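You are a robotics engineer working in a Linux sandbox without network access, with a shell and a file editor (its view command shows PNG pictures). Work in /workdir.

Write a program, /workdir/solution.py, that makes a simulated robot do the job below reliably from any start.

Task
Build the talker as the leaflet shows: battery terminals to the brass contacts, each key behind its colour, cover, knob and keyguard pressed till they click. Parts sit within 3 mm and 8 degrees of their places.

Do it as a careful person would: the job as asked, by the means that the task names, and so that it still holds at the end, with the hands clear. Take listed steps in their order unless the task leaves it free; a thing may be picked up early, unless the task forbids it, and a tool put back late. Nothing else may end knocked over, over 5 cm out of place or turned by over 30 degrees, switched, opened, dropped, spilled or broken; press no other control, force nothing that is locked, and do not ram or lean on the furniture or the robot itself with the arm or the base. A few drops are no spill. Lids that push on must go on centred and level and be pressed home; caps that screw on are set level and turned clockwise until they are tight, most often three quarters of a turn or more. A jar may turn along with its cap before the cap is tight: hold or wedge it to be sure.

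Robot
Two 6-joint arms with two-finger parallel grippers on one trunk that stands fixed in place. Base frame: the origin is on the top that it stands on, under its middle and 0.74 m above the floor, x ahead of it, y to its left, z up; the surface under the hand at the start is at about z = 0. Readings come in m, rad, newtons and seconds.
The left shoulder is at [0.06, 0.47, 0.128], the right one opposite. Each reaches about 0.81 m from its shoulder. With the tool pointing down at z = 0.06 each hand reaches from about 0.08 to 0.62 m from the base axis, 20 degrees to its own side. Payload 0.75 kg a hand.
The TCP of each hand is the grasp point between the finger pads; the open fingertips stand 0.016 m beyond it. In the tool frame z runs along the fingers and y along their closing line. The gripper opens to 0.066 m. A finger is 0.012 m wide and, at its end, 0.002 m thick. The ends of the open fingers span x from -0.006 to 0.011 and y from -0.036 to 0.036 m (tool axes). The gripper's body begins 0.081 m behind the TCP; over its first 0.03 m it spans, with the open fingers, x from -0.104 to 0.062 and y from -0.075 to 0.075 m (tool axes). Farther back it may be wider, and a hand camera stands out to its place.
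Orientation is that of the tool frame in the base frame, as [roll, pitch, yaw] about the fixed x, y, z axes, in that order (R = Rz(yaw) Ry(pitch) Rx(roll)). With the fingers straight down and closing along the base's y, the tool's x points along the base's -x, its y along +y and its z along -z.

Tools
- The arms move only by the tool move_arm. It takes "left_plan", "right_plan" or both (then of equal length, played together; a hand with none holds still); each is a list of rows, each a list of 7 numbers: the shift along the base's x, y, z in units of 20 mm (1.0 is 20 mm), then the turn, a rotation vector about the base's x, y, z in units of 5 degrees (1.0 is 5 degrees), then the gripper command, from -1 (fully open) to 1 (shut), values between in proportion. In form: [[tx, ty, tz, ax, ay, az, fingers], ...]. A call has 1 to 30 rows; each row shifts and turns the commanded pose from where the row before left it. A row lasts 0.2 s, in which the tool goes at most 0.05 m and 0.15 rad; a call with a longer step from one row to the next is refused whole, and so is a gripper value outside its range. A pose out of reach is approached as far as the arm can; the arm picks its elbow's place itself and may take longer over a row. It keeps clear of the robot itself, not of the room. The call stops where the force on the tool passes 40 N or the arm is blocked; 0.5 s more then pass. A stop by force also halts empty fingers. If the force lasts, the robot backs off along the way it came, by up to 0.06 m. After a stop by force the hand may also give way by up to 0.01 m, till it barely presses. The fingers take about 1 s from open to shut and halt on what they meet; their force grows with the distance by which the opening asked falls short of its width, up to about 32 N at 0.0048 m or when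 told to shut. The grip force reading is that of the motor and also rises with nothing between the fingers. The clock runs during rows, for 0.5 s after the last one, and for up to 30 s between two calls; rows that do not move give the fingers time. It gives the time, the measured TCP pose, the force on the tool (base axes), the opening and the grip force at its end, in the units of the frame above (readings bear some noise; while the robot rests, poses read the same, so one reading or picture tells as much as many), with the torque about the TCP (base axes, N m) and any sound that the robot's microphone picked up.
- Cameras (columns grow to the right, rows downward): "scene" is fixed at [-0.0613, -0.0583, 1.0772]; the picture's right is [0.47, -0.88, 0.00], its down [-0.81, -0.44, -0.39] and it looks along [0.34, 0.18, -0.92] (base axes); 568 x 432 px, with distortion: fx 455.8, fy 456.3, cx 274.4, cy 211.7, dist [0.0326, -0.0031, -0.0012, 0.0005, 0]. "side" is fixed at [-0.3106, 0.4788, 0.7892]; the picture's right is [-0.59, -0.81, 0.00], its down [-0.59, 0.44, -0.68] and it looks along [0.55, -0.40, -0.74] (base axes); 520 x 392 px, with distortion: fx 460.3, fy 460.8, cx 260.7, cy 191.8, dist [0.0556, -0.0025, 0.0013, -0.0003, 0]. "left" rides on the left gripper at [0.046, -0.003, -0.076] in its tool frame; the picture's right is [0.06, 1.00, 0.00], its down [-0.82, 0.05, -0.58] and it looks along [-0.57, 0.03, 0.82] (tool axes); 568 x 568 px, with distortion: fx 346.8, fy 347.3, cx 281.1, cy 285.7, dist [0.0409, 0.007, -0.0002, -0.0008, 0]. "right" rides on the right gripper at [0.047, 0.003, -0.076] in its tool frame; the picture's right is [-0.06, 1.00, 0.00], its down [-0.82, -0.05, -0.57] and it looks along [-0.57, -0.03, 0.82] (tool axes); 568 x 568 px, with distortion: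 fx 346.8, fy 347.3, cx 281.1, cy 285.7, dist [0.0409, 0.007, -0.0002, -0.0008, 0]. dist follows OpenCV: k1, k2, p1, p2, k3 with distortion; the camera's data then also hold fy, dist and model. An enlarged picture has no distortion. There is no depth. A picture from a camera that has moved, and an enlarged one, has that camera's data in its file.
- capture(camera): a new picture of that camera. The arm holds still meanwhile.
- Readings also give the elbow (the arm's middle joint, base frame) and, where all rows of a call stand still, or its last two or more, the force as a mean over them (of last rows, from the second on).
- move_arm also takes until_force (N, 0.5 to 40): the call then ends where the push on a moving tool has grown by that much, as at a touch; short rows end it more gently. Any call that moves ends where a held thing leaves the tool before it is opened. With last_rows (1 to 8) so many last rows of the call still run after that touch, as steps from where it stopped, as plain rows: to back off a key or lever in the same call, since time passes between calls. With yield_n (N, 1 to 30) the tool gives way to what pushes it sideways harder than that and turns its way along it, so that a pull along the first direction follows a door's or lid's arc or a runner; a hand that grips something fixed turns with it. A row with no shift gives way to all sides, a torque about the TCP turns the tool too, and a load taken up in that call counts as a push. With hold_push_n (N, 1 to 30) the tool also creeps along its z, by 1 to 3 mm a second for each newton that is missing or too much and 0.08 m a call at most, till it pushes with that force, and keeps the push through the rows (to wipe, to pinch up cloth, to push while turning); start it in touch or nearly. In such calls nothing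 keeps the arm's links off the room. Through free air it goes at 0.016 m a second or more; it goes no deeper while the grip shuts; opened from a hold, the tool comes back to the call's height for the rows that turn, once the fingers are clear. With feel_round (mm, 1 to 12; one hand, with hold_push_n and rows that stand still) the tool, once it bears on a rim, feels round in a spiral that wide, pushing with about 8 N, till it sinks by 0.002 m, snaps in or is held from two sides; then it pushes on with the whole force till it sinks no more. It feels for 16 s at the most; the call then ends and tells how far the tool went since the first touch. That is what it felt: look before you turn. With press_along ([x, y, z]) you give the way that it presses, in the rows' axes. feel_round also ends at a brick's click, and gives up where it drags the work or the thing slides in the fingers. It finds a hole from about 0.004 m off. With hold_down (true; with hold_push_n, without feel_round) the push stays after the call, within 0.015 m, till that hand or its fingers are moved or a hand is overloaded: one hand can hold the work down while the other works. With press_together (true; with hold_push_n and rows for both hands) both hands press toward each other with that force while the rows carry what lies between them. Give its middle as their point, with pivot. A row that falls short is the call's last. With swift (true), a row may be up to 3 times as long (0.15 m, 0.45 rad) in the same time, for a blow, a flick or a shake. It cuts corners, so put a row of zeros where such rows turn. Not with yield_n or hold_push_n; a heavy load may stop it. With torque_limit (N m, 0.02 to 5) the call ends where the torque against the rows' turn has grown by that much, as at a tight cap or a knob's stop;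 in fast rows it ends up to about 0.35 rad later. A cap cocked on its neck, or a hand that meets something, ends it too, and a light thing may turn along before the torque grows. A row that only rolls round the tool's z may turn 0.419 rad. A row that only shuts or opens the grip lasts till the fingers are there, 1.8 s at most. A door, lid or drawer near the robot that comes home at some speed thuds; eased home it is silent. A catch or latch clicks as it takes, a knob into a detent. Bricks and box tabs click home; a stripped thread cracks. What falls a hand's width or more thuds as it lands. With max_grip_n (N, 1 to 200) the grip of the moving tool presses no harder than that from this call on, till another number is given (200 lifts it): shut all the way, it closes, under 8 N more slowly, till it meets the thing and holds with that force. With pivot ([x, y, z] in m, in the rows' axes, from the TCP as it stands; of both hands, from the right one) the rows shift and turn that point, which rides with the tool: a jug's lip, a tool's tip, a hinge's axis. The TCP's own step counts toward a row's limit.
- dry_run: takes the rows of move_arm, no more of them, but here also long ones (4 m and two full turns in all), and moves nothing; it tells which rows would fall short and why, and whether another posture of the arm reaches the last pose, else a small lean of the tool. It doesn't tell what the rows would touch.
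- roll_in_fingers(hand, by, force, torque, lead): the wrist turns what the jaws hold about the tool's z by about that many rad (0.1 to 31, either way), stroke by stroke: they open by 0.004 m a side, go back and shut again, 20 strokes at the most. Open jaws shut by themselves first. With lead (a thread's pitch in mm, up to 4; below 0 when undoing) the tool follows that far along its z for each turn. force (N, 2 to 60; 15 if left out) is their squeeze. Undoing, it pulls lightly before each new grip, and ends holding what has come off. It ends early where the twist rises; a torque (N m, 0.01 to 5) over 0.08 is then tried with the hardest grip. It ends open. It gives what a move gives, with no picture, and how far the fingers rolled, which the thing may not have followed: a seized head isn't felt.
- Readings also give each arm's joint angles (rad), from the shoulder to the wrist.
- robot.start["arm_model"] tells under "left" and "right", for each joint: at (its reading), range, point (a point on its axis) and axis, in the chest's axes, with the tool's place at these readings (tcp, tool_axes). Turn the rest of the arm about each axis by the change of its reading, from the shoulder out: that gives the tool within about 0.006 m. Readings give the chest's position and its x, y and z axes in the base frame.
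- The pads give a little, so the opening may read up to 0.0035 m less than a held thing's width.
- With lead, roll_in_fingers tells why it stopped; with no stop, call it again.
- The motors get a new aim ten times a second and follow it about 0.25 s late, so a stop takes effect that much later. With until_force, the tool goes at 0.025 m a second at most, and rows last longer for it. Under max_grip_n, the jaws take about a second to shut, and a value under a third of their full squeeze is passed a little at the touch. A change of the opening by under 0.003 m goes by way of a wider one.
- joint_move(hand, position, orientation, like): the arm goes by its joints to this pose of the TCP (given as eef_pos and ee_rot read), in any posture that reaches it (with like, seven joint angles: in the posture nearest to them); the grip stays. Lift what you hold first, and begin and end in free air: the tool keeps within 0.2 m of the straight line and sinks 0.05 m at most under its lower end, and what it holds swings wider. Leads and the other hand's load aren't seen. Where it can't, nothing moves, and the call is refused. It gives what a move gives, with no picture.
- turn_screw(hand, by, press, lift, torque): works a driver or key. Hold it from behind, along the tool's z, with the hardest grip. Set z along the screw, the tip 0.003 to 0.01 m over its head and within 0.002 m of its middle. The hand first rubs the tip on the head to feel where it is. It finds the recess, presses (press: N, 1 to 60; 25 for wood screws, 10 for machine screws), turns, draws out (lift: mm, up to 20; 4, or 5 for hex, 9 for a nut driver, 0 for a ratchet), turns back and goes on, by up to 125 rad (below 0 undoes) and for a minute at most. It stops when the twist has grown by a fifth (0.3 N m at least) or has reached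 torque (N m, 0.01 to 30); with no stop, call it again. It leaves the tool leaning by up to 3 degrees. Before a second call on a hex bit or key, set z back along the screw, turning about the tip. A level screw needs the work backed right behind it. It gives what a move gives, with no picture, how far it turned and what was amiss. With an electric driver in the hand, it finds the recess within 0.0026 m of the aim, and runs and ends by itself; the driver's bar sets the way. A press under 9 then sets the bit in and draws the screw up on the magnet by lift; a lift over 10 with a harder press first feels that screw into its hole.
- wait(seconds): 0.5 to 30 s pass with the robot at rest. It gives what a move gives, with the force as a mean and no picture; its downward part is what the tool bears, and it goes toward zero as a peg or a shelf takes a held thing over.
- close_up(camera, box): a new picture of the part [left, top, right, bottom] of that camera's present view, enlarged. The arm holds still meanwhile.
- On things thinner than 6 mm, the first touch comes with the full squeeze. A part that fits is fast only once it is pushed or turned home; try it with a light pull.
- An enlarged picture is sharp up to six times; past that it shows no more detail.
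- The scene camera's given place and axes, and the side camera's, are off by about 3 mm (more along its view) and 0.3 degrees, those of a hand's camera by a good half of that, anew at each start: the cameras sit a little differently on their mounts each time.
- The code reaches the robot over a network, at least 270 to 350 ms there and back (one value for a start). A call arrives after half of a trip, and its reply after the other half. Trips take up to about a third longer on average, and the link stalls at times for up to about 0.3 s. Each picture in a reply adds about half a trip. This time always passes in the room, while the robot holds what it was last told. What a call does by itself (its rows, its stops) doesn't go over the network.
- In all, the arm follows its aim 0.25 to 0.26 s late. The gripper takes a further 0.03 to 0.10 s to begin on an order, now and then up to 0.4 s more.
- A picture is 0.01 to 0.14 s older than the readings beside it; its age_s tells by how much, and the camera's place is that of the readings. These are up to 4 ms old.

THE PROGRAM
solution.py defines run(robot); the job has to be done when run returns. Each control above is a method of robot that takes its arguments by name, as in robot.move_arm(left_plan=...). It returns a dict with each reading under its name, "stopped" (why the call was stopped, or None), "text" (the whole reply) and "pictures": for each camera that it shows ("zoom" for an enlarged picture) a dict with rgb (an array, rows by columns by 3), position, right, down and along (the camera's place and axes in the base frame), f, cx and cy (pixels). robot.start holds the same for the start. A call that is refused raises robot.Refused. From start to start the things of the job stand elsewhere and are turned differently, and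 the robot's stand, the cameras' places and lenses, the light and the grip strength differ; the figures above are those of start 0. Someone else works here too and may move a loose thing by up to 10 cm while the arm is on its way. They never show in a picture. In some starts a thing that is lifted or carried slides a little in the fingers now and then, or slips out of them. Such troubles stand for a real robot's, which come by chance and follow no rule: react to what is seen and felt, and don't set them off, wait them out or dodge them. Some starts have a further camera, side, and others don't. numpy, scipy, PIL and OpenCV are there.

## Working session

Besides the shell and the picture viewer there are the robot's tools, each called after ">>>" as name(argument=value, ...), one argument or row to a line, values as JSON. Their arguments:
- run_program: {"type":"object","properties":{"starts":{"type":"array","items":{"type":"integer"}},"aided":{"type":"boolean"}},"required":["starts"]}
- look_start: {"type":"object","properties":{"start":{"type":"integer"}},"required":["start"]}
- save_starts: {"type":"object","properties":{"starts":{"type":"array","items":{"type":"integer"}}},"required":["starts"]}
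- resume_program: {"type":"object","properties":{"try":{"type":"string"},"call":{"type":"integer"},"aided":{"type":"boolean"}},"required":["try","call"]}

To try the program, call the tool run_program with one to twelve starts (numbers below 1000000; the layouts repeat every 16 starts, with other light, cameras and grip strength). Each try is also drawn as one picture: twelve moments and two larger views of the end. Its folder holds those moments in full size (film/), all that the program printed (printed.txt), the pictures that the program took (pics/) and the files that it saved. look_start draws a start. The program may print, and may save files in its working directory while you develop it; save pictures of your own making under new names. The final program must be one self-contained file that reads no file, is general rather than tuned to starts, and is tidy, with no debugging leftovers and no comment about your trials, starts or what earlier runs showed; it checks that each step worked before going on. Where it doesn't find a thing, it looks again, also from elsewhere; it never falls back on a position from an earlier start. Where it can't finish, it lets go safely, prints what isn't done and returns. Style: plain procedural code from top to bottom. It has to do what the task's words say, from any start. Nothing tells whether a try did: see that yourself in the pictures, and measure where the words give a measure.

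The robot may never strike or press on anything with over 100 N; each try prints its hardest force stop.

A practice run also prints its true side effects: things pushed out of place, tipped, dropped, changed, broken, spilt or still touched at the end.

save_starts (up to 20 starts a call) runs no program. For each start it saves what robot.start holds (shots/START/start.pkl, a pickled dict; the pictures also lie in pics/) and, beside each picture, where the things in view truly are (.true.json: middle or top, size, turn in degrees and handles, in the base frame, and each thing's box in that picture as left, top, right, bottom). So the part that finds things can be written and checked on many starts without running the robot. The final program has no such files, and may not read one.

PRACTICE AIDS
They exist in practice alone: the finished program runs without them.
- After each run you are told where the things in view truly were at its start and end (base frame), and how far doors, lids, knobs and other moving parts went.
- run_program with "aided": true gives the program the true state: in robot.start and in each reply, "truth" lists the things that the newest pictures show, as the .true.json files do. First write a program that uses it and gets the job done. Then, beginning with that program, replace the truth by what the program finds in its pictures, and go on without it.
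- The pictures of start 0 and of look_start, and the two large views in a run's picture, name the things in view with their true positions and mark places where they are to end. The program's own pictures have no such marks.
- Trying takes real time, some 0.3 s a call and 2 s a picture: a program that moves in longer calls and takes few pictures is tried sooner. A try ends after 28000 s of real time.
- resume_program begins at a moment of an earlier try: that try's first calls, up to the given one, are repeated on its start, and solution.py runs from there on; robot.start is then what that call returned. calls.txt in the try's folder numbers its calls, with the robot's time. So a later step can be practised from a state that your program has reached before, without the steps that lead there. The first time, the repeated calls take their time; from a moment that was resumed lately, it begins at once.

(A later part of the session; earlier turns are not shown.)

```bash
cd /workdir && sed -n 900,1380p solution.py
```

```text
CARRY_HEIGHT = 88 * MM
CAMERA_POST = cylinder((0, 0), 44, (0, 700), BLACK)
WALL = hull(list(itertools.product((0, 500), (-1000, 1000), (0, 1000))))
# A joint that turns round stays put till its command has crossed its friction: twice PLAY at least.
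PLAY = np.array([0.11, 0.9, 0.3, 0.1, 0.15, 0.15]) * DEG
FINEST = np.array([0.025, 0.06, 0.05, 0.08, 0.06, 0.1]) * DEG


def read_pose(reply, hand):
    return make_pose(reply[f"{hand}_eef_pos"], Rotation.from_euler("xyz", reply[f"{hand}_ee_rot"]).as_rotvec())


def make_arm(start, hand):
    chain = read_chain(start, hand)
    shoulder, elbow, wrist = chain["points"][[1, 2, 4]]
    mount = inverse(read_pose(start, hand)) @ make_view(start["pictures"][hand])["pose"]
    arm = {"hand": hand, "chain": chain, "shoulder": shoulder, "wrist": carry(inverse(chain["tool"]), wrist),
           "length": np.linalg.norm(elbow - shoulder) + np.linalg.norm(wrist - elbow),
           "given mount": mount, "mount": mount, "errors": np.zeros(len(ERROR_SPREAD)),
           "doubt": np.diag(ERROR_SPREAD ** 2), "angles": chain["at"], "strain": np.zeros(6),
           "opening": start[f"{hand}_gripper_width"], "asked opening": FULL_OPENING, "force": np.zeros(3),
           "held": None, "hold": None, "width": 0.0, "taken from": None}
    note_reading(arm, read_pose(start, hand), chain["at"])
    return arm


def locate_tool(arm):
    arm["tool"] = true_tool(arm["chain"], arm["angles"], arm["errors"])[0]
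    if arm["held"]:
        arm["held"]["pose"] = arm["tool"] @ arm["hold"]


def note_reading(arm, reading, near):
    angles = joint_angles(arm["chain"], reading, near, np.zeros(len(ERROR_SPREAD)))
    angles = near if angles is None else angles
    arm["doubt"] = arm["doubt"] + np.diag(ERROR_DRIFT ** 2) * np.abs(angles - arm["angles"]).max()
    arm["angles"] = angles
    locate_tool(arm)


def listen(job, reply):
    """Notes that the part being fitted has clicked, or that no latch is sure any more as one has popped open."""
    heard = reply.get("heard") or ""
    if "snap" in heard or "click" in heard:
        job["latched"][job["fitting"]] = True
    if "pop" in heard:
        job["latched"] = dict.fromkeys(job["latched"], False)


def has_clicked(job):
    return job["latched"].get(job["fitting"], False)


def play(job, arm, course, still=2):
    """Takes an arm through a course of joint angles. Tells whether it got to the end."""
    hand, before = arm["hand"], arm["angles"]
    poses = [forward(arm["chain"], angles)[0] for angles in [before, *course]]
    steps = [gap(a, b) / np.repeat([20 * MM, 5 * DEG], 3) for a, b in zip(poses, poses[1:])]
    counts = [int(max(np.linalg.norm(step[:3]) / 2.4, np.linalg.norm(step[3:]) / 1.65)) + 1 for step in steps]
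    steps = [step / count for step, count in zip(steps, counts) for _ in range(count)]
    fingers = float(np.clip(1 - 2 * arm["asked opening"] / FULL_OPENING, -1, 1))
    rows = [[*map(float, step), fingers] for step in steps + [np.zeros(6)] * still]
    for first in range(0, len(rows), 30):
        reply = job["robot"].move_arm(**{f"{hand}_plan": rows[first:first + 30]})
        listen(job, reply)
        if reply["stopped"]:
            break
    note_reading(arm, read_pose(reply, hand), np.array(reply[f"{hand}_joint angles"])[JOINTS])
    arm["opening"], arm["force"] = reply[f"{hand}_gripper_width"], np.array(reply[f"{hand}_wrist_force"])
    if len(course):
        last = course[-1] - [before, *course][-min(5, len(course) + 1)]
        strain = np.where(np.abs(last) > 3 * PLAY, np.sign(last) * PLAY, arm["strain"] + course[-1] - arm["angles"])
        arm["strain"] = np.clip(strain, -PLAY, PLAY)
    if arm["held"] and (arm["opening"] < 0.5 * arm["width"] or "left the tool" in (reply["stopped"] or "")):
        name, arm["held"] = arm["held"]["name"], None
        raise RuntimeError(f"the {name} has slipped out of the fingers")
    return not reply["stopped"] and "out of reach" not in reply["text"]


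def set_opening(job, arm, opening):
    arm["asked opening"] = opening
    play(job, arm, [], still=5)


def creep(job, arm, goal):
    """One short straight move to the goal, with the extra that it takes to get each joint going."""
    miss = gap(arm["tool"], goal)
    count = int(max(np.sqrt(np.linalg.norm(miss[:3]) / (1.2 * MM)), np.linalg.norm(miss[3:]) / 0.05)) + 1
    course = [arm["angles"]]
    for share in np.arange(1, count + 1) / count:
        course.append(joint_angles(arm["chain"], nudged(arm["tool"], miss * share), course[-1], arm["errors"]))
        if course[-1] is None:
            raise RuntimeError(f"the {arm['hand']} hand cannot reach")
    wanted = course[-1] - arm["angles"]
    extra = np.where(np.abs(wanted) > FINEST, np.sign(wanted) * PLAY - arm["strain"], -wanted)
    return play(job, arm, [angles + extra for angles in course[1:]])


def come_to(job, arm, goal, within, calls=6):
    """Eases the tool down onto a pose in free air, till it is that near to it sideways."""
    for _ in range(calls):
        miss = gap(goal, arm["tool"])
        aside = np.linalg.norm(miss[:2]) > within or np.linalg.norm(miss[3:]) > 0.3 * DEG + 8 * within
        if not aside and abs(miss[2]) < 1.5 * MM + within:
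            return
        height = 0.13 * miss[2] if miss[2] > 12 * MM else np.clip(miss[2] - MM, -1.5 * MM, MM)
        if not creep(job, arm, raised(goal, height)) or (miss[2] > 0 and arm["force"][2] > 18):
            return


def underside(name, pose):
    return carry(pose, KINDS[name]["corners"])[:, 2].min()


def lowest_point(arm, tool):
    load = underside(arm["held"]["name"], tool @ arm["hold"]) if arm["held"] else np.inf
    return min(carry(tool, FINGERTIP)[2], load)


def rise(job, arm, height=CARRY_HEIGHT):
    """Lifts the fingertips, or what they hold, straight up to that height."""
    goal = raised(arm["tool"], height - lowest_point(arm, arm["tool"]))
    for _ in range(8):
        if goal[2, 3] - arm["tool"][2, 3] < 6 * MM:
            return
        creep(job, arm, goal)


def bodies_of(job, *but):
    """The things on the table as (solids, pose), without those given."""
    return [(KINDS[thing["name"]]["solids"], thing["pose"]) for thing in job["things"]
            if not any(thing is other for other in but)]


def surroundings(job):
    """What else the arms must keep clear of: the robot itself, and walls right of and behind the table."""
    (_, right), (back, _) = table_area(job) / MM
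    return job["robot bodies"] + [([CAMERA_POST], np.eye(4)), ([WALL], flat_pose(0, (right - 85) * MM, 0, -np.pi / 2)),
                                  ([WALL], flat_pose((back + 20) * MM, 0))]


def room_along(job, arm, course):
    """The least distance that forearm, gripper and load keep from everything along a course."""
    points, sizes = [], []
    for angles in course:
        tool, joints = true_tool(arm["chain"], angles, arm["errors"])[0], forward(arm["chain"], angles)[2]
        outside = list(gripper_points(tool, max(arm["opening"], arm["asked opening"])))
        if arm["held"]:
            outside.append(carry(tool @ arm["hold"], KINDS[arm["held"]["name"]]["solids"][0]["edges"][::9, :3]))
        points += outside + [np.linspace(joints[2], joints[4], 8)]
        sizes += [0] * sum(map(len, outside)) + [40 * MM] * 8
    return (distance_to(bodies_of(job, arm["held"]) + surroundings(job), np.concatenate(points)) - sizes).min()


def swing_course(arm, end, inward, upward):
    """Joint angles for a swing round the shoulder, drawn in and lifted by so much on the way; or None."""
    chain, start, shoulder = arm["chain"], arm["angles"], arm["shoulder"]
    places = [forward(chain, angles)[0][:3, 3] - shoulder for angles in (start, end)]
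    radii = [np.linalg.norm(place[:2]) for place in places]
    way = np.linalg.norm(places[1] - places[0]) + 0.3 * max(radii) * abs(end[0] - start[0]) + 2 * (abs(inward) + upward)
    turn = abs(end[0] - start[0] - end[5] + start[5]) + np.abs(end - start)[1:5].max() / 2
    count = int(max(way / 0.026, turn / 0.085, np.abs(end - start).max() / 0.12)) + 3
    course = []
    for time in np.arange(1, count + 1) / count:
        share = time * time * (3 - 2 * time)
        angles = start + share * (end - start)
        pose, bulge = forward(chain, angles)[0], np.sin(np.pi * time) ** 2
        radius = radii[0] + share * (radii[1] - radii[0]) - bulge * inward
        pose[:2, 3] = shoulder[:2] + radius * unit(pose[:2, 3] - shoulder[:2])
        pose[2, 3] = shoulder[2] + places[0][2] + share * (places[1][2] - places[0][2]) + bulge * upward
        course.append(joint_angles(chain, pose, angles, np.zeros(len(ERROR_SPREAD))))
    return None if any(angles is None for angles in course) else course


def travel(job, arm, goal):
    """Lifts the hand clear and swings it to a pose above the things."""
    rise(job, arm)
    end, best, best_room = posture_for(arm, goal), None, 0.0
    if end is None:
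        raise RuntimeError(f"the {arm['hand']} hand cannot reach")
    enough = min(25 * MM, room_along(job, arm, [arm["angles"], end]) - 3 * MM)
    for inward, upward in ((0, 0), (0, 0.03), (0.06, 0), (-0.06, 0), (0.12, 0.03), (0.2, 0.03), (0.1, 0.15)):
        course = swing_course(arm, end, inward, upward)
        room = room_along(job, arm, course) if course else -1.0
        if room > best_room:
            best, best_room = course, room
        if best and best_room >= enough:
            break
    if best is None:
        raise RuntimeError(f"the {arm['hand']} hand finds no free way")
    ways = np.diff([arm["angles"], *best], axis=0)
    strains = [arm["strain"]]
    for way in ways:
        strains.append(np.clip(strains[-1] + 3 * way, -PLAY, PLAY))
    arrived = play(job, arm, list(np.array(best) + strains[1:] - strains[0]), still=3)
    arm["strain"] = strains[-1]
    return arrived


def park(job, arm):
    """Takes an arm out of the other one's way and out of the fixed cameras' view."""
    side = np.sign(arm["shoulder"][1])
    goal = make_pose(arm["shoulder"] + (0.24, 0.02 * side, 0.15)) @ pointing_down(0)
    for _ in range(3):
        if np.linalg.norm(gap(arm["tool"], goal)[:3]) > 50 * MM:
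            travel(job, arm, goal)


def call_up(job, arm):
    """Makes room for an arm by parking the other one."""
    for other in job["arms"]:
        if other is not arm:
            park(job, other)


# ---------------------------------------------------------------- looking with the hands' cameras

LOOSE = np.array([8 * MM, 8 * MM, 0.2 * MM, 0.05 * DEG, 0.05 * DEG, 8 * DEG])
SEATED = np.array([1.5 * MM, 1.5 * MM, 1.5 * MM, DEG, DEG, 3 * DEG])
ASKEW = np.array([5 * MM, 5 * MM, 4 * MM, 10 * DEG, 10 * DEG, 12 * DEG])
SETTLED = np.array([0.2 * MM, 0.2 * MM, 0.2 * MM, 0.05 * DEG, 0.05 * DEG, 0.05 * DEG])
# The way from a hand's camera to the middle of the part of its view that the fingers leave free.
GAZE = np.array([-np.sin(16 * DEG), 0, np.cos(16 * DEG)])
FAR_STATIONS = ((0, -8, 0.33), (0, -28, 0.36), (70, -12, 0.3), (-70, -12, 0.3), (0, 30, 0.3))
ROUND_STATIONS = ((0, -15, 0.26), (70, -15, 0.26), (-70, -15, 0.26), (0, 15, 0.26), (0, -38, 0.28), (0, -5, 0.22))
NEAR_STATIONS = ((0, -20, 0.2), (60, -15, 0.2), (-60, -15, 0.2), (0, -35, 0.23), (130, -15, 0.2), (-130, -15, 0.2))


def look(job, arm):
    reply = job["robot"].capture(camera=arm["hand"])
    listen(job, reply)
    view = make_view(reply["pictures"][arm["hand"]])
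    note_reading(arm, view["pose"] @ inverse(arm["given mount"]), arm["angles"])
    view.update(pose=arm["tool"] @ arm["mount"], fingers=finger_bodies(inverse(arm["mount"]), arm["opening"]))
    return view


def bodies_near(job, pose, *but):
    return [body for body in bodies_of(job, *but) + job["robot bodies"]
            if distance_to([body], pose[None, :3, 3] + 0.08 * UP)[0] < 0.25]


def in_the_way(job, thing):
    """What may hide a thing from a camera, or lie behind it."""
    return bodies_near(job, thing["pose"], thing)


def measure_mount(arm, views):
    """Finds how the camera truly sits on the gripper, from where it sees the fingers."""
    ends = [hull((FINGER_END + (0, arm["opening"] / 2 / MM, 0)) * (1, side, 1), BLACK, ((0, 2), (2, 3), (3, 7), (0, 4)))
            for side in (-1, 1)]
    spread = [2.5 * MM] * 3 + [0.2 * DEG] * 3
    fits = [fit_pose([{**view, "pose": arm["given mount"], "fingers": []}], ends, np.eye(4), [], spread, narrowing(20))
            for view in views]
    best = max(fits, key=lambda fit: fit["match"])
    if best["match"] > 0.5:
        arm["mount"] = inverse(best["pose"]) @ arm["given mount"]


def move_thing(job, thing, pose):
    """Notes a thing's new pose; the base takes along what is fitted to it."""
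    for part in job["things"]:
        if thing is job["base"] and part["fitted"]:
            part["pose"] = pose @ inverse(thing["pose"]) @ part["pose"]
    thing["pose"] = pose


def sight(job, arm, view, thing, freedom, least=0.55):
    """Finds a resting thing near its place in a hand's view, and corrects both its pose and the arm's errors.

    `freedom` is how far the thing may lie from where it was thought to be.
    """
    kind, pose, others = KINDS[thing["name"]], thing["pose"], in_the_way(job, thing)
    rates = -lever(pose[:3, 3] - arm["tool"][:3, 3]) @ true_tool(arm["chain"], arm["angles"], arm["errors"])[2]
    ray = np.r_[pose[:3, 3] - view["pose"][:3, 3], 0, 0, 0]
    flaw = 0.4 * MM / kind["size"][:2].min()
    blur = np.diag([0.15 * MM] * 3 + [flaw] * 2 + [0.05 * DEG]) ** 2 + np.outer(ray, ray) * flaw ** 2
    spread = rates @ arm["doubt"] @ rates.T + np.diag(freedom ** 2) + blur
    reach = min(2.5 * np.sqrt(max(spread[0, 0], spread[1, 1])) * view["f"] / np.linalg.norm(ray), 56)
    start = pose
    if reach > 14:
        turns = np.arange(-2, 3) * min(freedom[5] / 2 + 2 * DEG, 5 * DEG) if kind["symmetry"] else (0,)
        start = search_pose(view, kind["solids"], [pose @ flat_pose(0, 0, 0, turn) for turn in turns], others, reach, 4)
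    fit = fit_pose([view], kind["solids"], start, others, spread, narrowing(16, kind["roughness"]), pose)
    if fit["match"] < least or fit["count"] < 25:
        return False
    weight = np.linalg.inv(spread)
    miss, gain = gap(pose, fit["pose"]), arm["doubt"] @ rates.T @ weight
    arm["errors"] = arm["errors"] + gain @ miss
    arm["doubt"] = arm["doubt"] - gain @ (spread - fit["variance"]) @ gain.T
    move_thing(job, thing, nudged(pose, np.where(freedom > SETTLED, freedom ** 2, 0) * (weight @ miss)))
    locate_tool(arm)
    view["pose"] = arm["tool"] @ arm["mount"]
    return True


def sight_held(job, arm, view, bumped=False):
    """Measures how the held part sits between the fingers, unless it is plainly where it was."""
    pose, kind, others = arm["held"]["pose"], KINDS[arm["held"]["name"]], in_the_way(job, arm["held"])
    share = outline_share(view, kind["solids"], pose, others)
    if share > (0.9 if bumped else 0.72):
        return
    axes = lever(pose[:3, 3] - carry(arm["tool"], PAD)) @ np.kron(np.eye(2), arm["tool"][:3, :3])
    ray, stiffness = unit(pose[:3, 3] - view["pose"][:3, 3]), np.array([9.0, 9.0, 0.25])
    best, best_score = pose, max(0.85, 0.3 + share)
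    for slide, widest in ((MM, 5), (3 * MM, 12), (6 * MM, 20)):
        spread = axes @ np.diag([slide, 0.6 * MM, slide, 0.4 * DEG, 12 * slide, 0.7 * DEG]) ** 2 @ axes.T
        start = pose
        if slide > 5 * MM:
            start = search_pose(view, kind["solids"], [raised(pose, -drop * MM) for drop in (0, 4, 8)], others, 30, 3)
        fit = fit_pose([view], kind["solids"], start, others, spread, narrowing(widest, kind["roughness"]), pose)
        # The distance is told poorly, so it is chosen to suit a part that slides down more readily than sideways.
        excess = (ray * stiffness) @ gap(pose, fit["pose"])[:3] / ((ray * stiffness) @ ray + 1)
        slid = make_pose(-excess * ray) @ fit["pose"]
        score = fit["match"] + outline_share(view, kind["solids"], fit["pose"], others)
        score -= np.linalg.norm(gap(pose, slid)[:2]) / (10 * MM)
        if score > best_score and fit["count"] >= 20:
            best, best_score = slid, score + 0.15
        if best_score > 1.75:
            break
    arm["hold"] = inverse(arm["tool"]) @ best
    locate_tool(arm)


def viewing_pose(job, arm, point, yaw, pitch, distance):
    """The tool's pose from which its camera looks at a point, or None where there is no such pose."""
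    tool = pointing_down(yaw, pitch)
    tool[:3, 3] = point - carry(tool, arm["mount"][:3, 3] + distance * GAZE)
    angles = posture_for(arm, tool)
    free = angles is not None and room_along(job, arm, [angles]) > 35 * MM
    return tool if free and lowest_point(arm, tool) > 70 * MM else None


def bearing_of(arm, point):
    return np.arctan2(point[1] - arm["shoulder"][1], point[0] - arm["shoulder"][0])


def views_of(job, arm, point, stations):
    """Takes the arm to each station that it can reach, and yields the view of the point from there.

    A station is the turn from the arm's own bearing and the pitch, both in degrees, and the distance.
    """
    for turn, pitch, distance in stations:
        pose = viewing_pose(job, arm, point, bearing_of(arm, point) + turn * DEG, pitch * DEG, distance)
        if pose is not None:
            call_up(job, arm)
            if not arm["held"]:
                arm["asked opening"] = FULL_OPENING
            travel(job, arm, pose)
            yield look(job, arm)


def sight_base(job, arm, view):
    """Finds the base in a hand's view, also after it has been pushed a little."""
    demands = ((SETTLED, 0.84), (LOOSE, 0.88), (SETTLED, 0.6), (LOOSE, 0.65))
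    return any(sight(job, arm, view, job["base"], freedom, least) for freedom, least in demands)


def refind_base(job, arm):
    """Looks from farther off for a base that is no longer where it was."""
    base = job["base"]
    for view in views_of(job, arm, base["pose"][:3, 3], FAR_STATIONS):
        last, options = base["pose"], []
        for turn in np.arange(-40, 41, 5) * DEG:
            move_thing(job, base, last @ flat_pose(0, 0, 0, turn))
            edges = visible_edges(view, KINDS["base"]["solids"], base["pose"], bodies_of(job, base))
            score, shift = best_shift(view, edges, base["pose"], 140, 4)
            moved = on_level(view, to_pixels(view, last[:3, 3]) + shift, 0.0)
            options.append((score, flat_pose(*moved, yaw_of(base["pose"]))))
        for _, pose in sorted(options, key=lambda option: -option[0])[:3]:
            move_thing(job, base, pose)
            if sight(job, arm, view, base, LOOSE, 0.4) and sight(job, arm, view, base, LOOSE, 0.65):
                return
        move_thing(job, base, last)
    raise RuntimeError("the base cannot be made out")


def calibrate(job, arm):
    """Learns how an arm differs from its readings by looking at the base in several postures."""
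    stations = ((0, -18, 0.3), (0, -40, 0.38), (-55, -10, 0.24), (55, -10, 0.24), (-25, -25, 0.3), (25, -25, 0.3))
    seen = 0
    for view in views_of(job, arm, job["base"]["pose"][:3, 3], stations):
        if not sight_base(job, arm, view):
            refind_base(job, arm)
            continue
        job["labels"] = job["labels"] or read_labels(job, view)
        seen += 1
        if seen == 4:
            return
    if not seen:
        raise RuntimeError(f"the {arm['hand']} hand's camera does not make out the base")


def read_labels(job, view):
    """The colours of the labels in front of the three keys' places, if the view shows all three."""
    balance(view)
    labels = []
    for y in KEY_PLACES:
        spots = [(LABEL_ROW + dx, y + dy, FLOOR) for dx in (-6, 0, 6) for dy in range(-24, 25, 4)]
        tints = tints_of(sample(view["colours"], to_pixels(view, carry(job["base"]["pose"], np.array([spots]) * MM))))
        labels += [name for name in KEY_COLOURS if tints[name].mean() > 0.3]
    if sorted(labels) != sorted(KEY_COLOURS):
        return None
    KINDS["base"]["solids"] = base_solids(labels)
    return labels


# ---------------------------------------------------------------- surveying the table

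WANTED = {"base": 1, "leaflet": 1, "blue key": 1, "green key": 1, "red key": 1, "keyguard": 1, "cover": 1,
          "speaker": 1, "switch": 3, "knob": 1, "battery": 1}
SEARCH_POINTS = ((0.32, 0.06), (0.12, 0.12), (0.14, 0.28), (0.3, 0.42), (0.5, 0.4), (0.38, 0.24), (0.52, 0.14))


def named(job, name):
    return [thing for thing in job["things"] if thing["name"] == name]


def missing(job):
    return [name for name, count in WANTED.items() if len(named(job, name)) < count]


def fixed_view(job, camera, zoom=3):
    for arm in job["arms"]:
        park(job, arm)
    picture = job["robot"].start["pictures"][camera]
    rows, columns = (np.linspace(0, size, zoom + 1).astype(int).tolist() for size in np.shape(picture["rgb"])[:2])
    tiles = [job["robot"].close_up(camera=camera, box=[left, top, right, bottom])["pictures"]["zoom"]
             for top, bottom in zip(rows, rows[1:]) for left, right in zip(columns, columns[1:])]
    return join_tiles(picture, tiles, zoom)


def table_area(job):
    """The corners of the table's top, which lies around the base."""
    bases = named(job, "base")
    return np.clip(bases[0]["pose"][:2, 3] + [[-0.4, -0.6], [0.4, 0.6]], *TABLE) if bases else TABLE


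def is_vacant(job, name, place):
    """Tells whether a close look has shown that no such thing is at a place where one seemed to be."""
    return any(name == other and np.linalg.norm(place - point) < 15 * MM for other, point in job["vacant"])


def is_clear(job, pose):
    """Tells whether no known thing stands at a place."""
    return distance_to(bodies_of(job) + job["robot bodies"], pose[None, :3, 3] + 4 * MM * UP)[0] > 6 * MM


def collect(job, view, around=None, slack=1.0):
    """Adds the missing things that a view shows standing on the table, or on its part around a point."""
    for name in missing(job):
        area = table_area(job)
        if name == "leaflet" and named(job, "base"):
            area = named(job, "base")[0]["pose"][:2, 3] + np.array([[0.05, -0.25], [0.38, 0.25]])
        elif around is not None:
            area = np.clip([around[:2] - 0.22, around[:2] + 0.22], *area)
        count = 9 if KINDS[name]["tint"] == "black" else 4
        for fit in find_things(view, name, bodies_of(job) + job["robot bodies"], area, count, slack):
            pose = flat_pose(*fit["pose"][:2, 3], 0, yaw_of(fit["pose"]))
            likely = fit["match"] > 0.6 and fit["colour"] > 0.45 and fit["match"] + fit["colour"] > 1.38
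            if likely and is_clear(job, pose) and name in missing(job) and not is_vacant(job, name, pose[:3, 3]):
                job["things"].append({"name": name, "pose": pose, "fitted": False})


def nearest_arm(job, point):
    return min(job["arms"], key=lambda arm: np.linalg.norm(arm["shoulder"][:2] - point[:2]))


def search_standing(job, point):
    """Takes one look from a hand for the missing things that stand around a point."""
    arm = nearest_arm(job, point)
    for view in itertools.islice(views_of(job, arm, point, FAR_STATIONS), 1):
        collect(job, view, point, 1.5 if arm["errors"].any() else 10.0)


def search_fallen(job, name, last):
    """Looks from several sides for a part that has fallen from its last known pose."""
    point, kind, views = last[:3, 3] * (1, 1, 0), KINDS[name], []
    arm = nearest_arm(job, point)
    for view in itertools.islice(views_of(job, arm, point, ROUND_STATIONS), 3):
        sight(job, arm, view, job["base"], SETTLED)
```

```bash
cd /workdir && sed -n 1380,1855p solution.py
```

```text
        sight(job, arm, view, job["base"], SETTLED)
        views.append(view)
    pose = find_fallen(views, name, bodies_near(job, last), last) if views else None
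    if pose is not None:
        upright = flat_pose(*pose[:2, 3], 0, yaw_of(pose))
        is_upright = np.abs(carry(pose, kind["corners"]) - carry(upright, kind["corners"])).max() < 5 * MM
        job["things"].append({"name": name, "pose": upright if is_upright else pose, "fitted": False})


def search_table(job, name):
    """Looks till all things of that name are found: with the fixed cameras, then all over with the hands'."""
    for camera in ("scene", "side"):
        if name in missing(job) and camera in job["robot"].start["pictures"]:
            collect(job, fixed_view(job, camera))
    for side, (x, y) in itertools.product((1, -1), SEARCH_POINTS):
        if name in missing(job):
            search_standing(job, np.array([x, side * y, 0]))
    if name in missing(job):
        if not job["vacant"]:
            raise RuntimeError(f"the {name} cannot be found")
        job["vacant"] = []
        search_table(job, name)


def refind(job, thing):
    """Forgets where a part was thought to be and looks for it around that place, and where it may have rolled to."""
    name, last, point = thing["name"], thing["pose"], thing["pose"][:3, 3] * (1, 1, 0)
    job["things"] = [other for other in job["things"] if other is not thing]
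    if stands(last):
        search_standing(job, point)
    if name in missing(job):
        search_fallen(job, name, last)
    if name in missing(job) and stands(last):
        job["vacant"].append((name, point))
    elif name in missing(job):
        area = np.clip([point[:2] - 0.32, point[:2] + 0.32], *table_area(job))
        patches = likely_places(fixed_view(job, "scene"), KINDS[name], area, 12)
        for patch in [patch for patch in patches if is_clear(job, patch)][:3]:
            if name in missing(job):
                search_fallen(job, name, patch)


def make_job(robot):
    arms = [make_arm(robot.start, hand) for hand in ("left", "right")]
    post = [cylinder((0, 0), 92, (0, 35), BLACK), cylinder((0, 0), 44, (0, 150), BLACK),
            box((-50, 0), (100, 80), (0, 20), BLACK)]
    foot = [cylinder((0, 0), 205, (0, 12), BLACK), cylinder((0, 0), 115, (0, 170), BLACK)]
    bodies = [(post, np.eye(4))] + [(foot, flat_pose(*arm["shoulder"][:2])) for arm in arms]
    return {"robot": robot, "arms": arms, "robot bodies": bodies, "things": [], "base": None, "labels": None,
            "fitting": None, "latched": {}, "failed grasps": [], "vacant": []}


# ---------------------------------------------------------------- choosing grasps

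PITCHES = np.array([0, -10, 10, -20, 20, -30, 30, -40, 40]) * DEG


def grasp_on(tips, yaw, pitch):
    """The tool's pose in the frame of a part that it holds with its tips at that height."""
    return make_pose((0, 0, tips + 5 * MM)) @ pointing_down(yaw, pitch) @ make_pose(-PAD)


def approach_opening(width):
    return min(width + 14 * MM, FULL_OPENING)


def leaning_cost(pitch):
    return (pitch / (17 * DEG)) ** 2


def obstacles(job, thing, pose):
    """What a hand must clear to hold a part at a pose. A finger just fits between the keyguard and the cover."""
    beside = named(job, "cover") if thing["name"] == "keyguard" and 5 * MM < pose[2, 3] < 30 * MM else []
    return bodies_near(job, pose, thing, *beside)


def awkwardness(job, arm, tool, opening, bodies):
    """How badly a pose of the tool suits the arm and the room around it; infinite where it will not do."""
    fingers, body = gripper_points(tool, opening)
    finger_room = distance_to(bodies, fingers).min()
    body_room = min(distance_to(bodies, body).min(), body[:, 2].min())
    if min(finger_room, fingers[:, 2].min()) < MM or body_room < 12 * MM:
        return np.inf
    high = posture_for(arm, raised(tool, CARRY_HEIGHT + 30 * MM - tool[2, 3]))
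    low = None if high is None or high[2] < LEAST_BEND + 0.3 else posture_for(arm, tool)
    if low is None or max(abs(low[5]), abs(high[5])) > 2.85:
        return np.inf
    # The robot keeps a wider berth of its own body, and judges it by its readings.
    own_finger_room, own_body_room = (distance_to(surroundings(job), points).min()
                                      for points in gripper_points(forward(arm["chain"], low)[0], opening))
    strains = [(8 * MM - finger_room) / (4 * MM), (35 * MM - body_room) / (12 * MM),
               (16 * MM - own_finger_room) / (3 * MM), (38 * MM - own_body_room) / (7 * MM),
               (1.1 - high[2]) / 0.22, (low[2] - 2.4) / 0.25, abs(low[5]) / 3.5, abs(low[3]) / 0.8]
    strains += [2.5 - np.linalg.norm(gap(tool, failed)[3:]) / (16 * DEG) for failed in job["failed grasps"]
                if np.linalg.norm(gap(tool, failed)[:3]) < 20 * MM]
    return (np.maximum(strains, 0) ** 2).sum()


def plan_carry(job, thing, start, end):
    """The easiest way for one hand to take a part from one pose to another, or to one that looks the same."""
    kind, best = KINDS[thing["name"]], {"cost": np.inf}
    around = [obstacles(job, thing, pose) for pose in (start, end)]
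    for rank, (width, tips, turns) in enumerate(kind["grips"]):
        yaws, opening = np.array(turns) * DEG, approach_opening(width * MM)
        unlike = np.abs(wrap(yaws - yaws[:, None], kind["symmetry"] or DEG)) > DEG
        for pitch, arm in itertools.product(PITCHES, job["arms"]):
            grasps = [grasp_on(tips * MM, yaw, pitch) for yaw in yaws]
            costs = np.where(unlike, np.inf, 2 * rank + leaning_cost(pitch))
            for pose, bodies in zip((start, end), around):
                if costs.min() < best["cost"]:
                    costs = costs.T + [awkwardness(job, arm, pose @ grasp, opening, bodies) for grasp in grasps]
            first, second = np.unravel_index(costs.argmin(), costs.shape)
            if costs.min() < best["cost"]:
                best = {"cost": costs.min(), "arm": arm, "grasp": grasps[first], "width": width * MM,
                        "turn": flat_pose(0, 0, 0, yaws[second] - yaws[first])}
    return best


def free_places(job, thing):
    """Poses on the table between the arms where a part could be set down, the roomiest first."""
    outline = KINDS[thing["name"]]["solids"][0]["edges"][::5, :3]
    bodies, places = bodies_of(job, thing) + job["robot bodies"], []
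    for x, y in itertools.product(np.arange(0.1, 0.45, 0.025), np.arange(-0.3, 0.31, 0.025)):
        pose = flat_pose(x, y, 0, yaw_of(job["base"]["pose"]) - np.pi / 2)
        room = distance_to(bodies, carry(pose, outline)).min()
        if room > 20 * MM and np.linalg.norm(gap(thing["pose"], pose) * np.repeat([1, 0.1], 3)) > 40 * MM:
            places.append((min(room, 50 * MM) - 0.15 * abs(y) - 0.05 * abs(x - 0.22), pose))
    chosen = []
    for _, pose in sorted(places, key=lambda place: -place[0]):
        if all(np.linalg.norm(gap(pose, other)[:3]) > 70 * MM for other in chosen):
            chosen.append(pose)
    return chosen


def plan_move(job, thing, seat):
    """Plans a part's way to its seat or, where that is very awkward, to a `stop` on the table on the way there."""
    best = plan_carry(job, thing, thing["pose"], seat)
    for stop in free_places(job, thing)[:8] if best["cost"] > 9 else ():
        first = plan_carry(job, thing, thing["pose"], stop)
        if first["cost"] + 4 < best["cost"]:
            cost = first["cost"] + 4 + plan_carry(job, thing, stop, seat)["cost"]
            best = min(best, {**first, "cost": cost, "stop": stop}, key=lambda plan: plan["cost"])
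        if best["cost"] < 7:
            break
    if best["cost"] == np.inf:
        raise RuntimeError(f"no hand can take the {thing['name']} to its place")
    return best


def rescue_grasps(job, thing):
    """The ways to grasp a part about its middle, however it lies, the easiest first."""
    kind, bodies, plans = KINDS[thing["name"]], obstacles(job, thing, thing["pose"]), []
    yaws = np.array(SQUARELY if kind["symmetry"] else ANY_WAY) * DEG
    for yaw, pitch, back in itertools.product(yaws, wrap(np.array(ANY_WAY) * DEG), np.array([3, 7, 12]) * MM):
        grasp = make_pose(kind["size"] * UP / 2) @ pointing_down(yaw, pitch) @ make_pose(-PAD - back * UP)
        tool, width = thing["pose"] @ grasp, np.ptp(kind["corners"] @ grasp[:3, 1])
        if 3 * back < width < 60 * MM and tilt_of(tool) > 125 * DEG and abs(tool[2, 1]) < np.sin(35 * DEG):
            cost = leaning_cost(np.pi - tilt_of(tool)) + leaning_cost(pitch) + back / (4 * MM)
            plans += [{"cost": cost + awkwardness(job, arm, tool, approach_opening(width), bodies), "arm": arm,
                       "grasp": grasp, "width": width, "pitch": pitch, "turn": np.eye(4)} for arm in job["arms"]]
    return sorted((plan for plan in plans if plan["cost"] < np.inf), key=lambda plan: plan["cost"])


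def plan_rescue(job, thing):
    """Plans a fallen part's way to a `stop` on the table, where it is set down as upright as the hand can turn it.

    The stop lies a little above the table: the part counts as fallen till it has been seen to stand.
    """
    best, name = {"cost": np.inf}, thing["name"]
    places = [(place, bodies_near(job, place, thing)) for place in free_places(job, thing)[:6]]
    yaws = np.array(ACROSS if KINDS[name]["size"].max() > 0.1 else ANY_WAY[::3]) * DEG
    for plan, (place, bodies), yaw in itertools.product(rescue_grasps(job, thing)[:16], places, yaws):
        if plan["cost"] + 1 < best["cost"]:
            stop = place @ pointing_down(yaw, np.clip(plan["pitch"], -45 * DEG, 45 * DEG)) @ inverse(plan["grasp"])
            stop[:3, 3] = *place[:2, 3], stop[2, 3] - underside(name, stop) + MM
            cost = plan["cost"] + awkwardness(job, plan["arm"], stop @ plan["grasp"], FULL_OPENING, bodies)
            best = min(best, {**plan, "cost": cost, "stop": stop}, key=lambda plan: plan["cost"])
    if best["cost"] == np.inf:
        raise RuntimeError(f"no hand can take up the fallen {name}")
    return best


def plan_press(job, thing, opening):
    """The arm and the tool's pose in a fitted part's frame with which the fingertips best press on its top."""
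    top, bodies, options = make_pose(KINDS[thing["name"]]["size"] * UP), in_the_way(job, thing), []
    for pitch, yaw, arm in itertools.product(PITCHES[:7], (60, 90, 120, -60, -90, -120), job["arms"]):
        touch = top @ pointing_down(yaw * DEG, pitch) @ make_pose(-FINGERTIP)
        cost = leaning_cost(pitch) + awkwardness(job, arm, thing["pose"] @ touch, opening, bodies)
        options.append((cost, arm, touch))
    return min(options, key=lambda option: option[0])[1:]


# ---------------------------------------------------------------- taking, seating and pressing

# For each attempt to lower a part in: how far it is aimed off toward the camera, which tells least along
# its line of sight, and how near to its depth it has to come. The keyguard may hang on a key's rim.
ATTEMPTS = np.array([(0, 3), (1, 4), (2, 4.5), (-1, 5)]) * MM
KEYGUARD_ATTEMPTS = np.array([(0, 2), (1, 2), (-1, 2), (0, 2), (2, 2.5), (-2, 2.5)]) * MM


def let_go(job, arm, wider=8 * MM, overshoot=0.0):
    """Opens the fingers by so much, takes back a command that bears down, and lifts the hand clear."""
    arm["held"], arm["asked opening"] = None, min(max(arm["opening"], arm["width"]) + wider, FULL_OPENING)
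    eased = arm["angles"] + np.linalg.pinv(forward(arm["chain"], arm["angles"])[1])[:, 2] * 0.5 * overshoot
    play(job, arm, [eased], still=4)
    rise(job, arm)


def pick(job, thing, plan):
    """Takes a part up. Tells whether the hand holds it."""
    arm, grasp, fallen = plan["arm"], plan["grasp"], not stands(thing["pose"])
    call_up(job, arm)
    arm["asked opening"], arm["width"] = FULL_OPENING, plan["width"]
    tool, freedom = thing["pose"] @ grasp, ASKEW / 2 if fallen else LOOSE
    lift = max(CARRY_HEIGHT - lowest_point(arm, tool), 50 * MM)
    backed_off = tool @ make_pose(UP * lift / tool[2, 2])
    travel(job, arm, raised(tool, lift) if posture_for(arm, backed_off) is None else backed_off)
    if not sight(job, arm, look(job, arm), thing, freedom) and not fallen:
        return False
    arm["asked opening"] = approach_opening(arm["width"])
    upward_between_fingers = unit(UP - tool[2, 1] * tool[:3, 1])
    come_to(job, arm, make_pose(24 * MM * upward_between_fingers) @ thing["pose"] @ grasp, 4 * MM)
    if not sight(job, arm, look(job, arm), thing, freedom / 2) and not fallen:
        return False
    come_to(job, arm, thing["pose"] @ grasp, 1.3 * MM)
    if np.linalg.norm(gap(arm["tool"], thing["pose"] @ grasp)[:3]) > 4.5 * MM:
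        return False
    set_opening(job, arm, 0.0)
    if abs(arm["opening"] + 1.2 * MM - arm["width"]) > (8 if fallen else 3.2) * MM:
        let_go(job, arm, 12 * MM)
        return False
    arm["held"], arm["hold"], arm["taken from"] = thing, inverse(arm["tool"]) @ thing["pose"], thing["pose"]
    arm["hold"][1, 3] = 0
    rise(job, arm)
    if not fallen:
        sight_held(job, arm, look(job, arm))
    return True


def lower_in(job, arm, goal, till_click):
    """Lowers the tool along the upright line through the goal, till it is there, something clicks or it is stuck.

    Gives how far above the goal the tool has stopped, and how far the command has run on beyond it.
    """
    overshoot, height = 0.0, gap(goal, arm["tool"])[2]
    for _ in range(14):
        if (has_clicked(job) or height < -5 * MM) if till_click else height < MM:
            break
        # Friction blurs both signs of touch, the force and the lag behind the command, so they are added up.
        push = arm["force"][2] + overshoot / (2 * MM)
        if overshoot > 20 * MM or push > (36 if till_click and height < 5 * MM else 15):
            break
        step = 4 * MM if overshoot > 2 * MM else np.clip(height + 1.5 * MM, 3 * MM, 9 * MM)
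        if not creep(job, arm, raised(goal, height - step)):
            return gap(goal, arm["tool"])[2], 0.0
        sunk, height = height - gap(goal, arm["tool"])[2], gap(goal, arm["tool"])[2]
        overshoot = max(0.0, overshoot + step - sunk - MM)
    return height, overshoot


def put_down(job, arm, place):
    """Sets the held part down on the table."""
    thing, goal = arm["held"], place @ inverse(arm["hold"])
    travel(job, arm, raised(goal, CARRY_HEIGHT - lowest_point(arm, goal)))
    come_to(job, arm, raised(goal, 10 * MM), 3 * MM)
    let_go(job, arm, overshoot=lower_in(job, arm, goal, False)[1])
    thing["pose"] = place


def bring_over(job, arm, seat):
    """Carries the held part to just above its seat, looking at both on the way."""
    name, base = arm["held"]["name"], job["base"]
    # Straight above its seat the keyguard would hide the whole base.
    aside = flat_pose(45 * MM if name == "keyguard" else 0, 0, CARRY_HEIGHT - seat[2, 3])
    for _ in range(3):
        travel(job, arm, base["pose"] @ aside @ seat @ inverse(arm["hold"]))
        view = look(job, arm)
        sight_held(job, arm, view)
        if sight_base(job, arm, view):
            break
        refind_base(job, arm)
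    if aside[0, 3]:
        come_to(job, arm, raised(base["pose"] @ seat @ inverse(arm["hold"]), aside[2, 3] - 10 * MM), 3 * MM)
    come_to(job, arm, raised(base["pose"] @ seat @ inverse(arm["hold"]), KINDS[name]["entry"] + 10 * MM), 2.5 * MM)


def insert(job, arm, seat):
    """Takes the held part to its seat on the base, lowers it in and lets go."""
    name = arm["held"]["name"]
    # A finger beside the keyguard has little room to the cover; that part is set down and pressed afterwards.
    kind, cramped = KINDS[name], name == "keyguard"
    bring_over(job, arm, seat)
    for attempt, (shift, deep_enough) in enumerate(KEYGUARD_ATTEMPTS if cramped else ATTEMPTS):
        view = look(job, arm)
        sight_held(job, arm, view, bumped=attempt > 0)
        sight_base(job, arm, view)
        goal = raised(job["base"]["pose"] @ seat @ inverse(arm["hold"]) @ make_pose((shift, 0, 0)), 5 * MM * cramped)
        if name == "battery":
            past_contacts = make_pose(1.5 * MM * job["base"]["pose"][:3, 1]) @ raised(goal, 13 * MM)
            come_to(job, arm, raised(past_contacts, 11 * MM), 1.2 * MM)
            lower_in(job, arm, past_contacts, False)
        else:
            come_to(job, arm, raised(goal, kind["entry"] + 3.5 * MM), 0.9 * MM)
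        height, overshoot = lower_in(job, arm, goal, kind["snaps"] and not cramped)
        if (kind["snaps"] and has_clicked(job)) or height < deep_enough:
            let_go(job, arm, 3.5 * MM if cramped else 8 * MM, overshoot)
            return
        creep(job, arm, raised(arm["tool"], overshoot + 6 * MM))
        come_to(job, arm, raised(goal, max(kind["entry"], height) + 9 * MM), 2.5 * MM)
    raise RuntimeError(f"the {name} does not go in")


def press_home(job, thing):
    """Presses on a fitted part with the fingertips, which on the keyguard stand either side of the middle key."""
    name = job["fitting"] = thing["name"]
    opening = 60 * MM if name == "keyguard" else 8 * MM
    arm, touch = plan_press(job, thing, opening)
    call_up(job, arm)
    arm["asked opening"] = FULL_OPENING
    over = raised(touch, CARRY_HEIGHT - lowest_point(arm, thing["pose"] @ touch))
    travel(job, arm, thing["pose"] @ over)
    if not sight_base(job, arm, look(job, arm)):
        refind_base(job, arm)
        travel(job, arm, thing["pose"] @ over)
    set_opening(job, arm, opening)
    come_to(job, arm, raised(thing["pose"] @ touch, 20 * MM), 2 * MM)
    height, overshoot = lower_in(job, arm, thing["pose"] @ touch, True)
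    # A part that has clicked before and now stands firm at its depth has stayed latched.
    if name in job["latched"] and abs(height) < 4 * MM and overshoot > 8 * MM:
        job["latched"][name] = True
    rise(job, arm)


def press_till_clicked(job, parts):
    """Presses each of these parts that is not surely latched."""
    for thing in parts * 3:
        if not job["latched"].get(thing["name"]):
            press_home(job, thing)
    for thing in parts:
        if not job["latched"].get(thing["name"]):
            raise RuntimeError(f"the {thing['name']} does not click")


def shows_band(job, view, thing):
    """Tells whether the pale band next to the battery's terminals is seen under that end of its green top."""
    balance(view)
    pixels = pixels_around(view, KINDS["battery"], thing["pose"])
    colours = expected_colours(view, KINDS["battery"], thing["pose"], in_the_way(job, thing), pixels)[0]
    green = tints_of(sample(view["colours"], pixels[None])[0])["green"]
    top, band = green[colours[:, 0] == TEAL[0]], green[colours[:, 0] == SIDE_SHADE * WHITE[0]]
    return min(len(top), len(band)) > 25 and top.mean() > 0.84 and band.mean() < 0.25


def check_seat(job, arm, thing, seat):
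    """Looks whether a part sits in its place on the base, and notes it as fitted or as askew.

    Tells whether it is seen there at all.
    """
    pose, seen, thing["fitted"] = thing["pose"], False, True
    for view in itertools.islice(views_of(job, arm, carry(job["base"]["pose"], seat[:3, 3]), NEAR_STATIONS), 3):
        thing["pose"] = job["base"]["pose"] @ seat
        if not sight_base(job, arm, view):
            if not seen:
                refind_base(job, arm)
        elif sight(job, arm, view, thing, SEATED, 0.5) or sight(job, arm, view, thing, ASKEW, 0.5):
            miss = gap(job["base"]["pose"] @ seat, thing["pose"])
            in_place = np.linalg.norm(miss[:3]) < 2.8 * MM and np.linalg.norm(miss[3:]) < 6 * DEG
            if in_place and (thing["name"] != "battery" or shows_band(job, view, thing)):
                return True
            pose, seen = thing["pose"], True
    thing["fitted"], thing["pose"] = False, pose
    return seen


def check_terminals(job, thing):
    """Looks at the battery from its side to learn which end its terminals are at. Tells whether it could."""
    pose, point = thing["pose"], thing["pose"][:3, 3]
    arm = nearest_arm(job, point)
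    turn = wrap(yaw_of(pose) + np.pi / 2 - bearing_of(arm, point), np.pi) / DEG
    stations = [(turn + aside, pitch, 0.2) for pitch in (-22, -8, 40) for aside in (0, 35, -35, 180)]
    for view in itertools.islice(views_of(job, arm, point, stations), 2):
        for yaw in (0, np.pi):
            thing["pose"] = pose @ flat_pose(0, 0, 0, yaw)
            if sight(job, arm, view, thing, LOOSE, 0.4) and shows_band(job, view, thing):
                return True
    return False


def try_to_fit(job, thing, seat):
    """One go at taking a part to its seat. Tells whether it is known afterwards where the part lies."""
    fallen = not stands(thing["pose"])
    if thing["name"] == "battery" and not fallen and not check_terminals(job, thing):
        return False
    plan = plan_rescue(job, thing) if fallen else plan_move(job, thing, job["base"]["pose"] @ seat)
    arm, seat = plan["arm"], seat @ plan["turn"]
    job["failed grasps"].append(thing["pose"] @ plan["grasp"])
    try:
        if not pick(job, thing, plan):
            return False
        if "stop" not in plan:
            insert(job, arm, seat)
            return check_seat(job, arm, thing, seat)
        put_down(job, arm, plan["stop"] @ plan["turn"])
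    except TROUBLES as trouble:
        print(f"Trying again, as {trouble}.")
        if arm["held"]:
            put_down(job, arm, arm["taken from"])
        rise(job, arm)
    return stands(thing["pose"])


def fit_part(job, name, seat):
    """Fits a loose part of that name, a fallen one first or else the one farthest to the right, and gives it."""
    job["fitting"], job["failed grasps"] = name, []
    for _ in range(12):
        search_table(job, name)
        loose = [thing for thing in named(job, name) if not thing["fitted"]]
        thing = min(loose, key=lambda thing: (stands(thing["pose"]), thing["pose"][1, 3]))
        if look_alike(KINDS[name], thing["pose"], job["base"]["pose"] @ seat):
            check_seat(job, nearest_arm(job, thing["pose"][:3, 3]), thing, seat)
        if not thing["fitted"] and not try_to_fit(job, thing, seat):
            refind(job, thing)
        elif thing["fitted"]:
            return thing
    raise RuntimeError(f"the {name} could not be fitted")


# ---------------------------------------------------------------- the job

def seat_at(x, y, z=FLOOR, yaw=0):
    return flat_pose(x * MM, y * MM, z * MM, yaw * DEG)


def leaflet_steps(labels):
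    """Each part with its pose on the base, in the leaflet's order."""
    steps = [("battery", seat_at(BACK_ROW, BATTERY_Y + 1.7, yaw=-90)), ("speaker", seat_at(BACK_ROW, SPEAKER_Y)),
             ("cover", seat_at(BACK_ROW, 0, yaw=-90)), ("knob", seat_at(BACK_ROW, SHAFT_Y, 44.5))]
    steps += [("switch", seat_at(FRONT_ROW, y)) for y in sorted(KEY_PLACES)]
    steps += [(f"{label} key", seat_at(FRONT_ROW, y, 28)) for label, y in zip(labels, KEY_PLACES)]
    return steps + [("keyguard", seat_at(FRONT_ROW, 0, yaw=-90))]


def build_talker(job):
    for arm in sorted(job["arms"], key=lambda arm: -abs(arm["tool"][1, 3])):
        park(job, arm)
        measure_mount(arm, [make_view(job["robot"].start["pictures"][arm["hand"]]), look(job, arm)])
    search_table(job, "base")
    job["base"] = named(job, "base")[0]
    for arm in job["arms"][::-1]:
        calibrate(job, arm)
    if not job["labels"]:
        raise RuntimeError("the labels' colours cannot be made out")
    latching = []
    for name, seat in leaflet_steps(job["labels"]):
        thing = fit_part(job, name, seat)
        if KINDS[name]["snaps"]:
            latching.append(thing)
        press_till_clicked(job, latching)


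def run(robot):
    job = make_job(robot)
    try:
        build_talker(job)
        print("The talker is built.")
    except (*TROUBLES, robot.Refused) as trouble:
        left = [name for name, count in WANTED.items()
                if KINDS[name]["grips"] and sum(thing["fitted"] for thing in named(job, name)) < count]
        print(f"The talker is not finished: {trouble}. Not fitted: {', '.join(left) or 'none'}.")
    for arm in sorted(job["arms"], key=lambda arm: not arm["held"]):
        try:
            if arm["held"]:
                put_down(job, arm, arm["taken from"])
            park(job, arm)
        except (*TROUBLES, robot.Refused) as trouble:
            print(f"The {arm['hand']} hand could not withdraw: {trouble}.")
```

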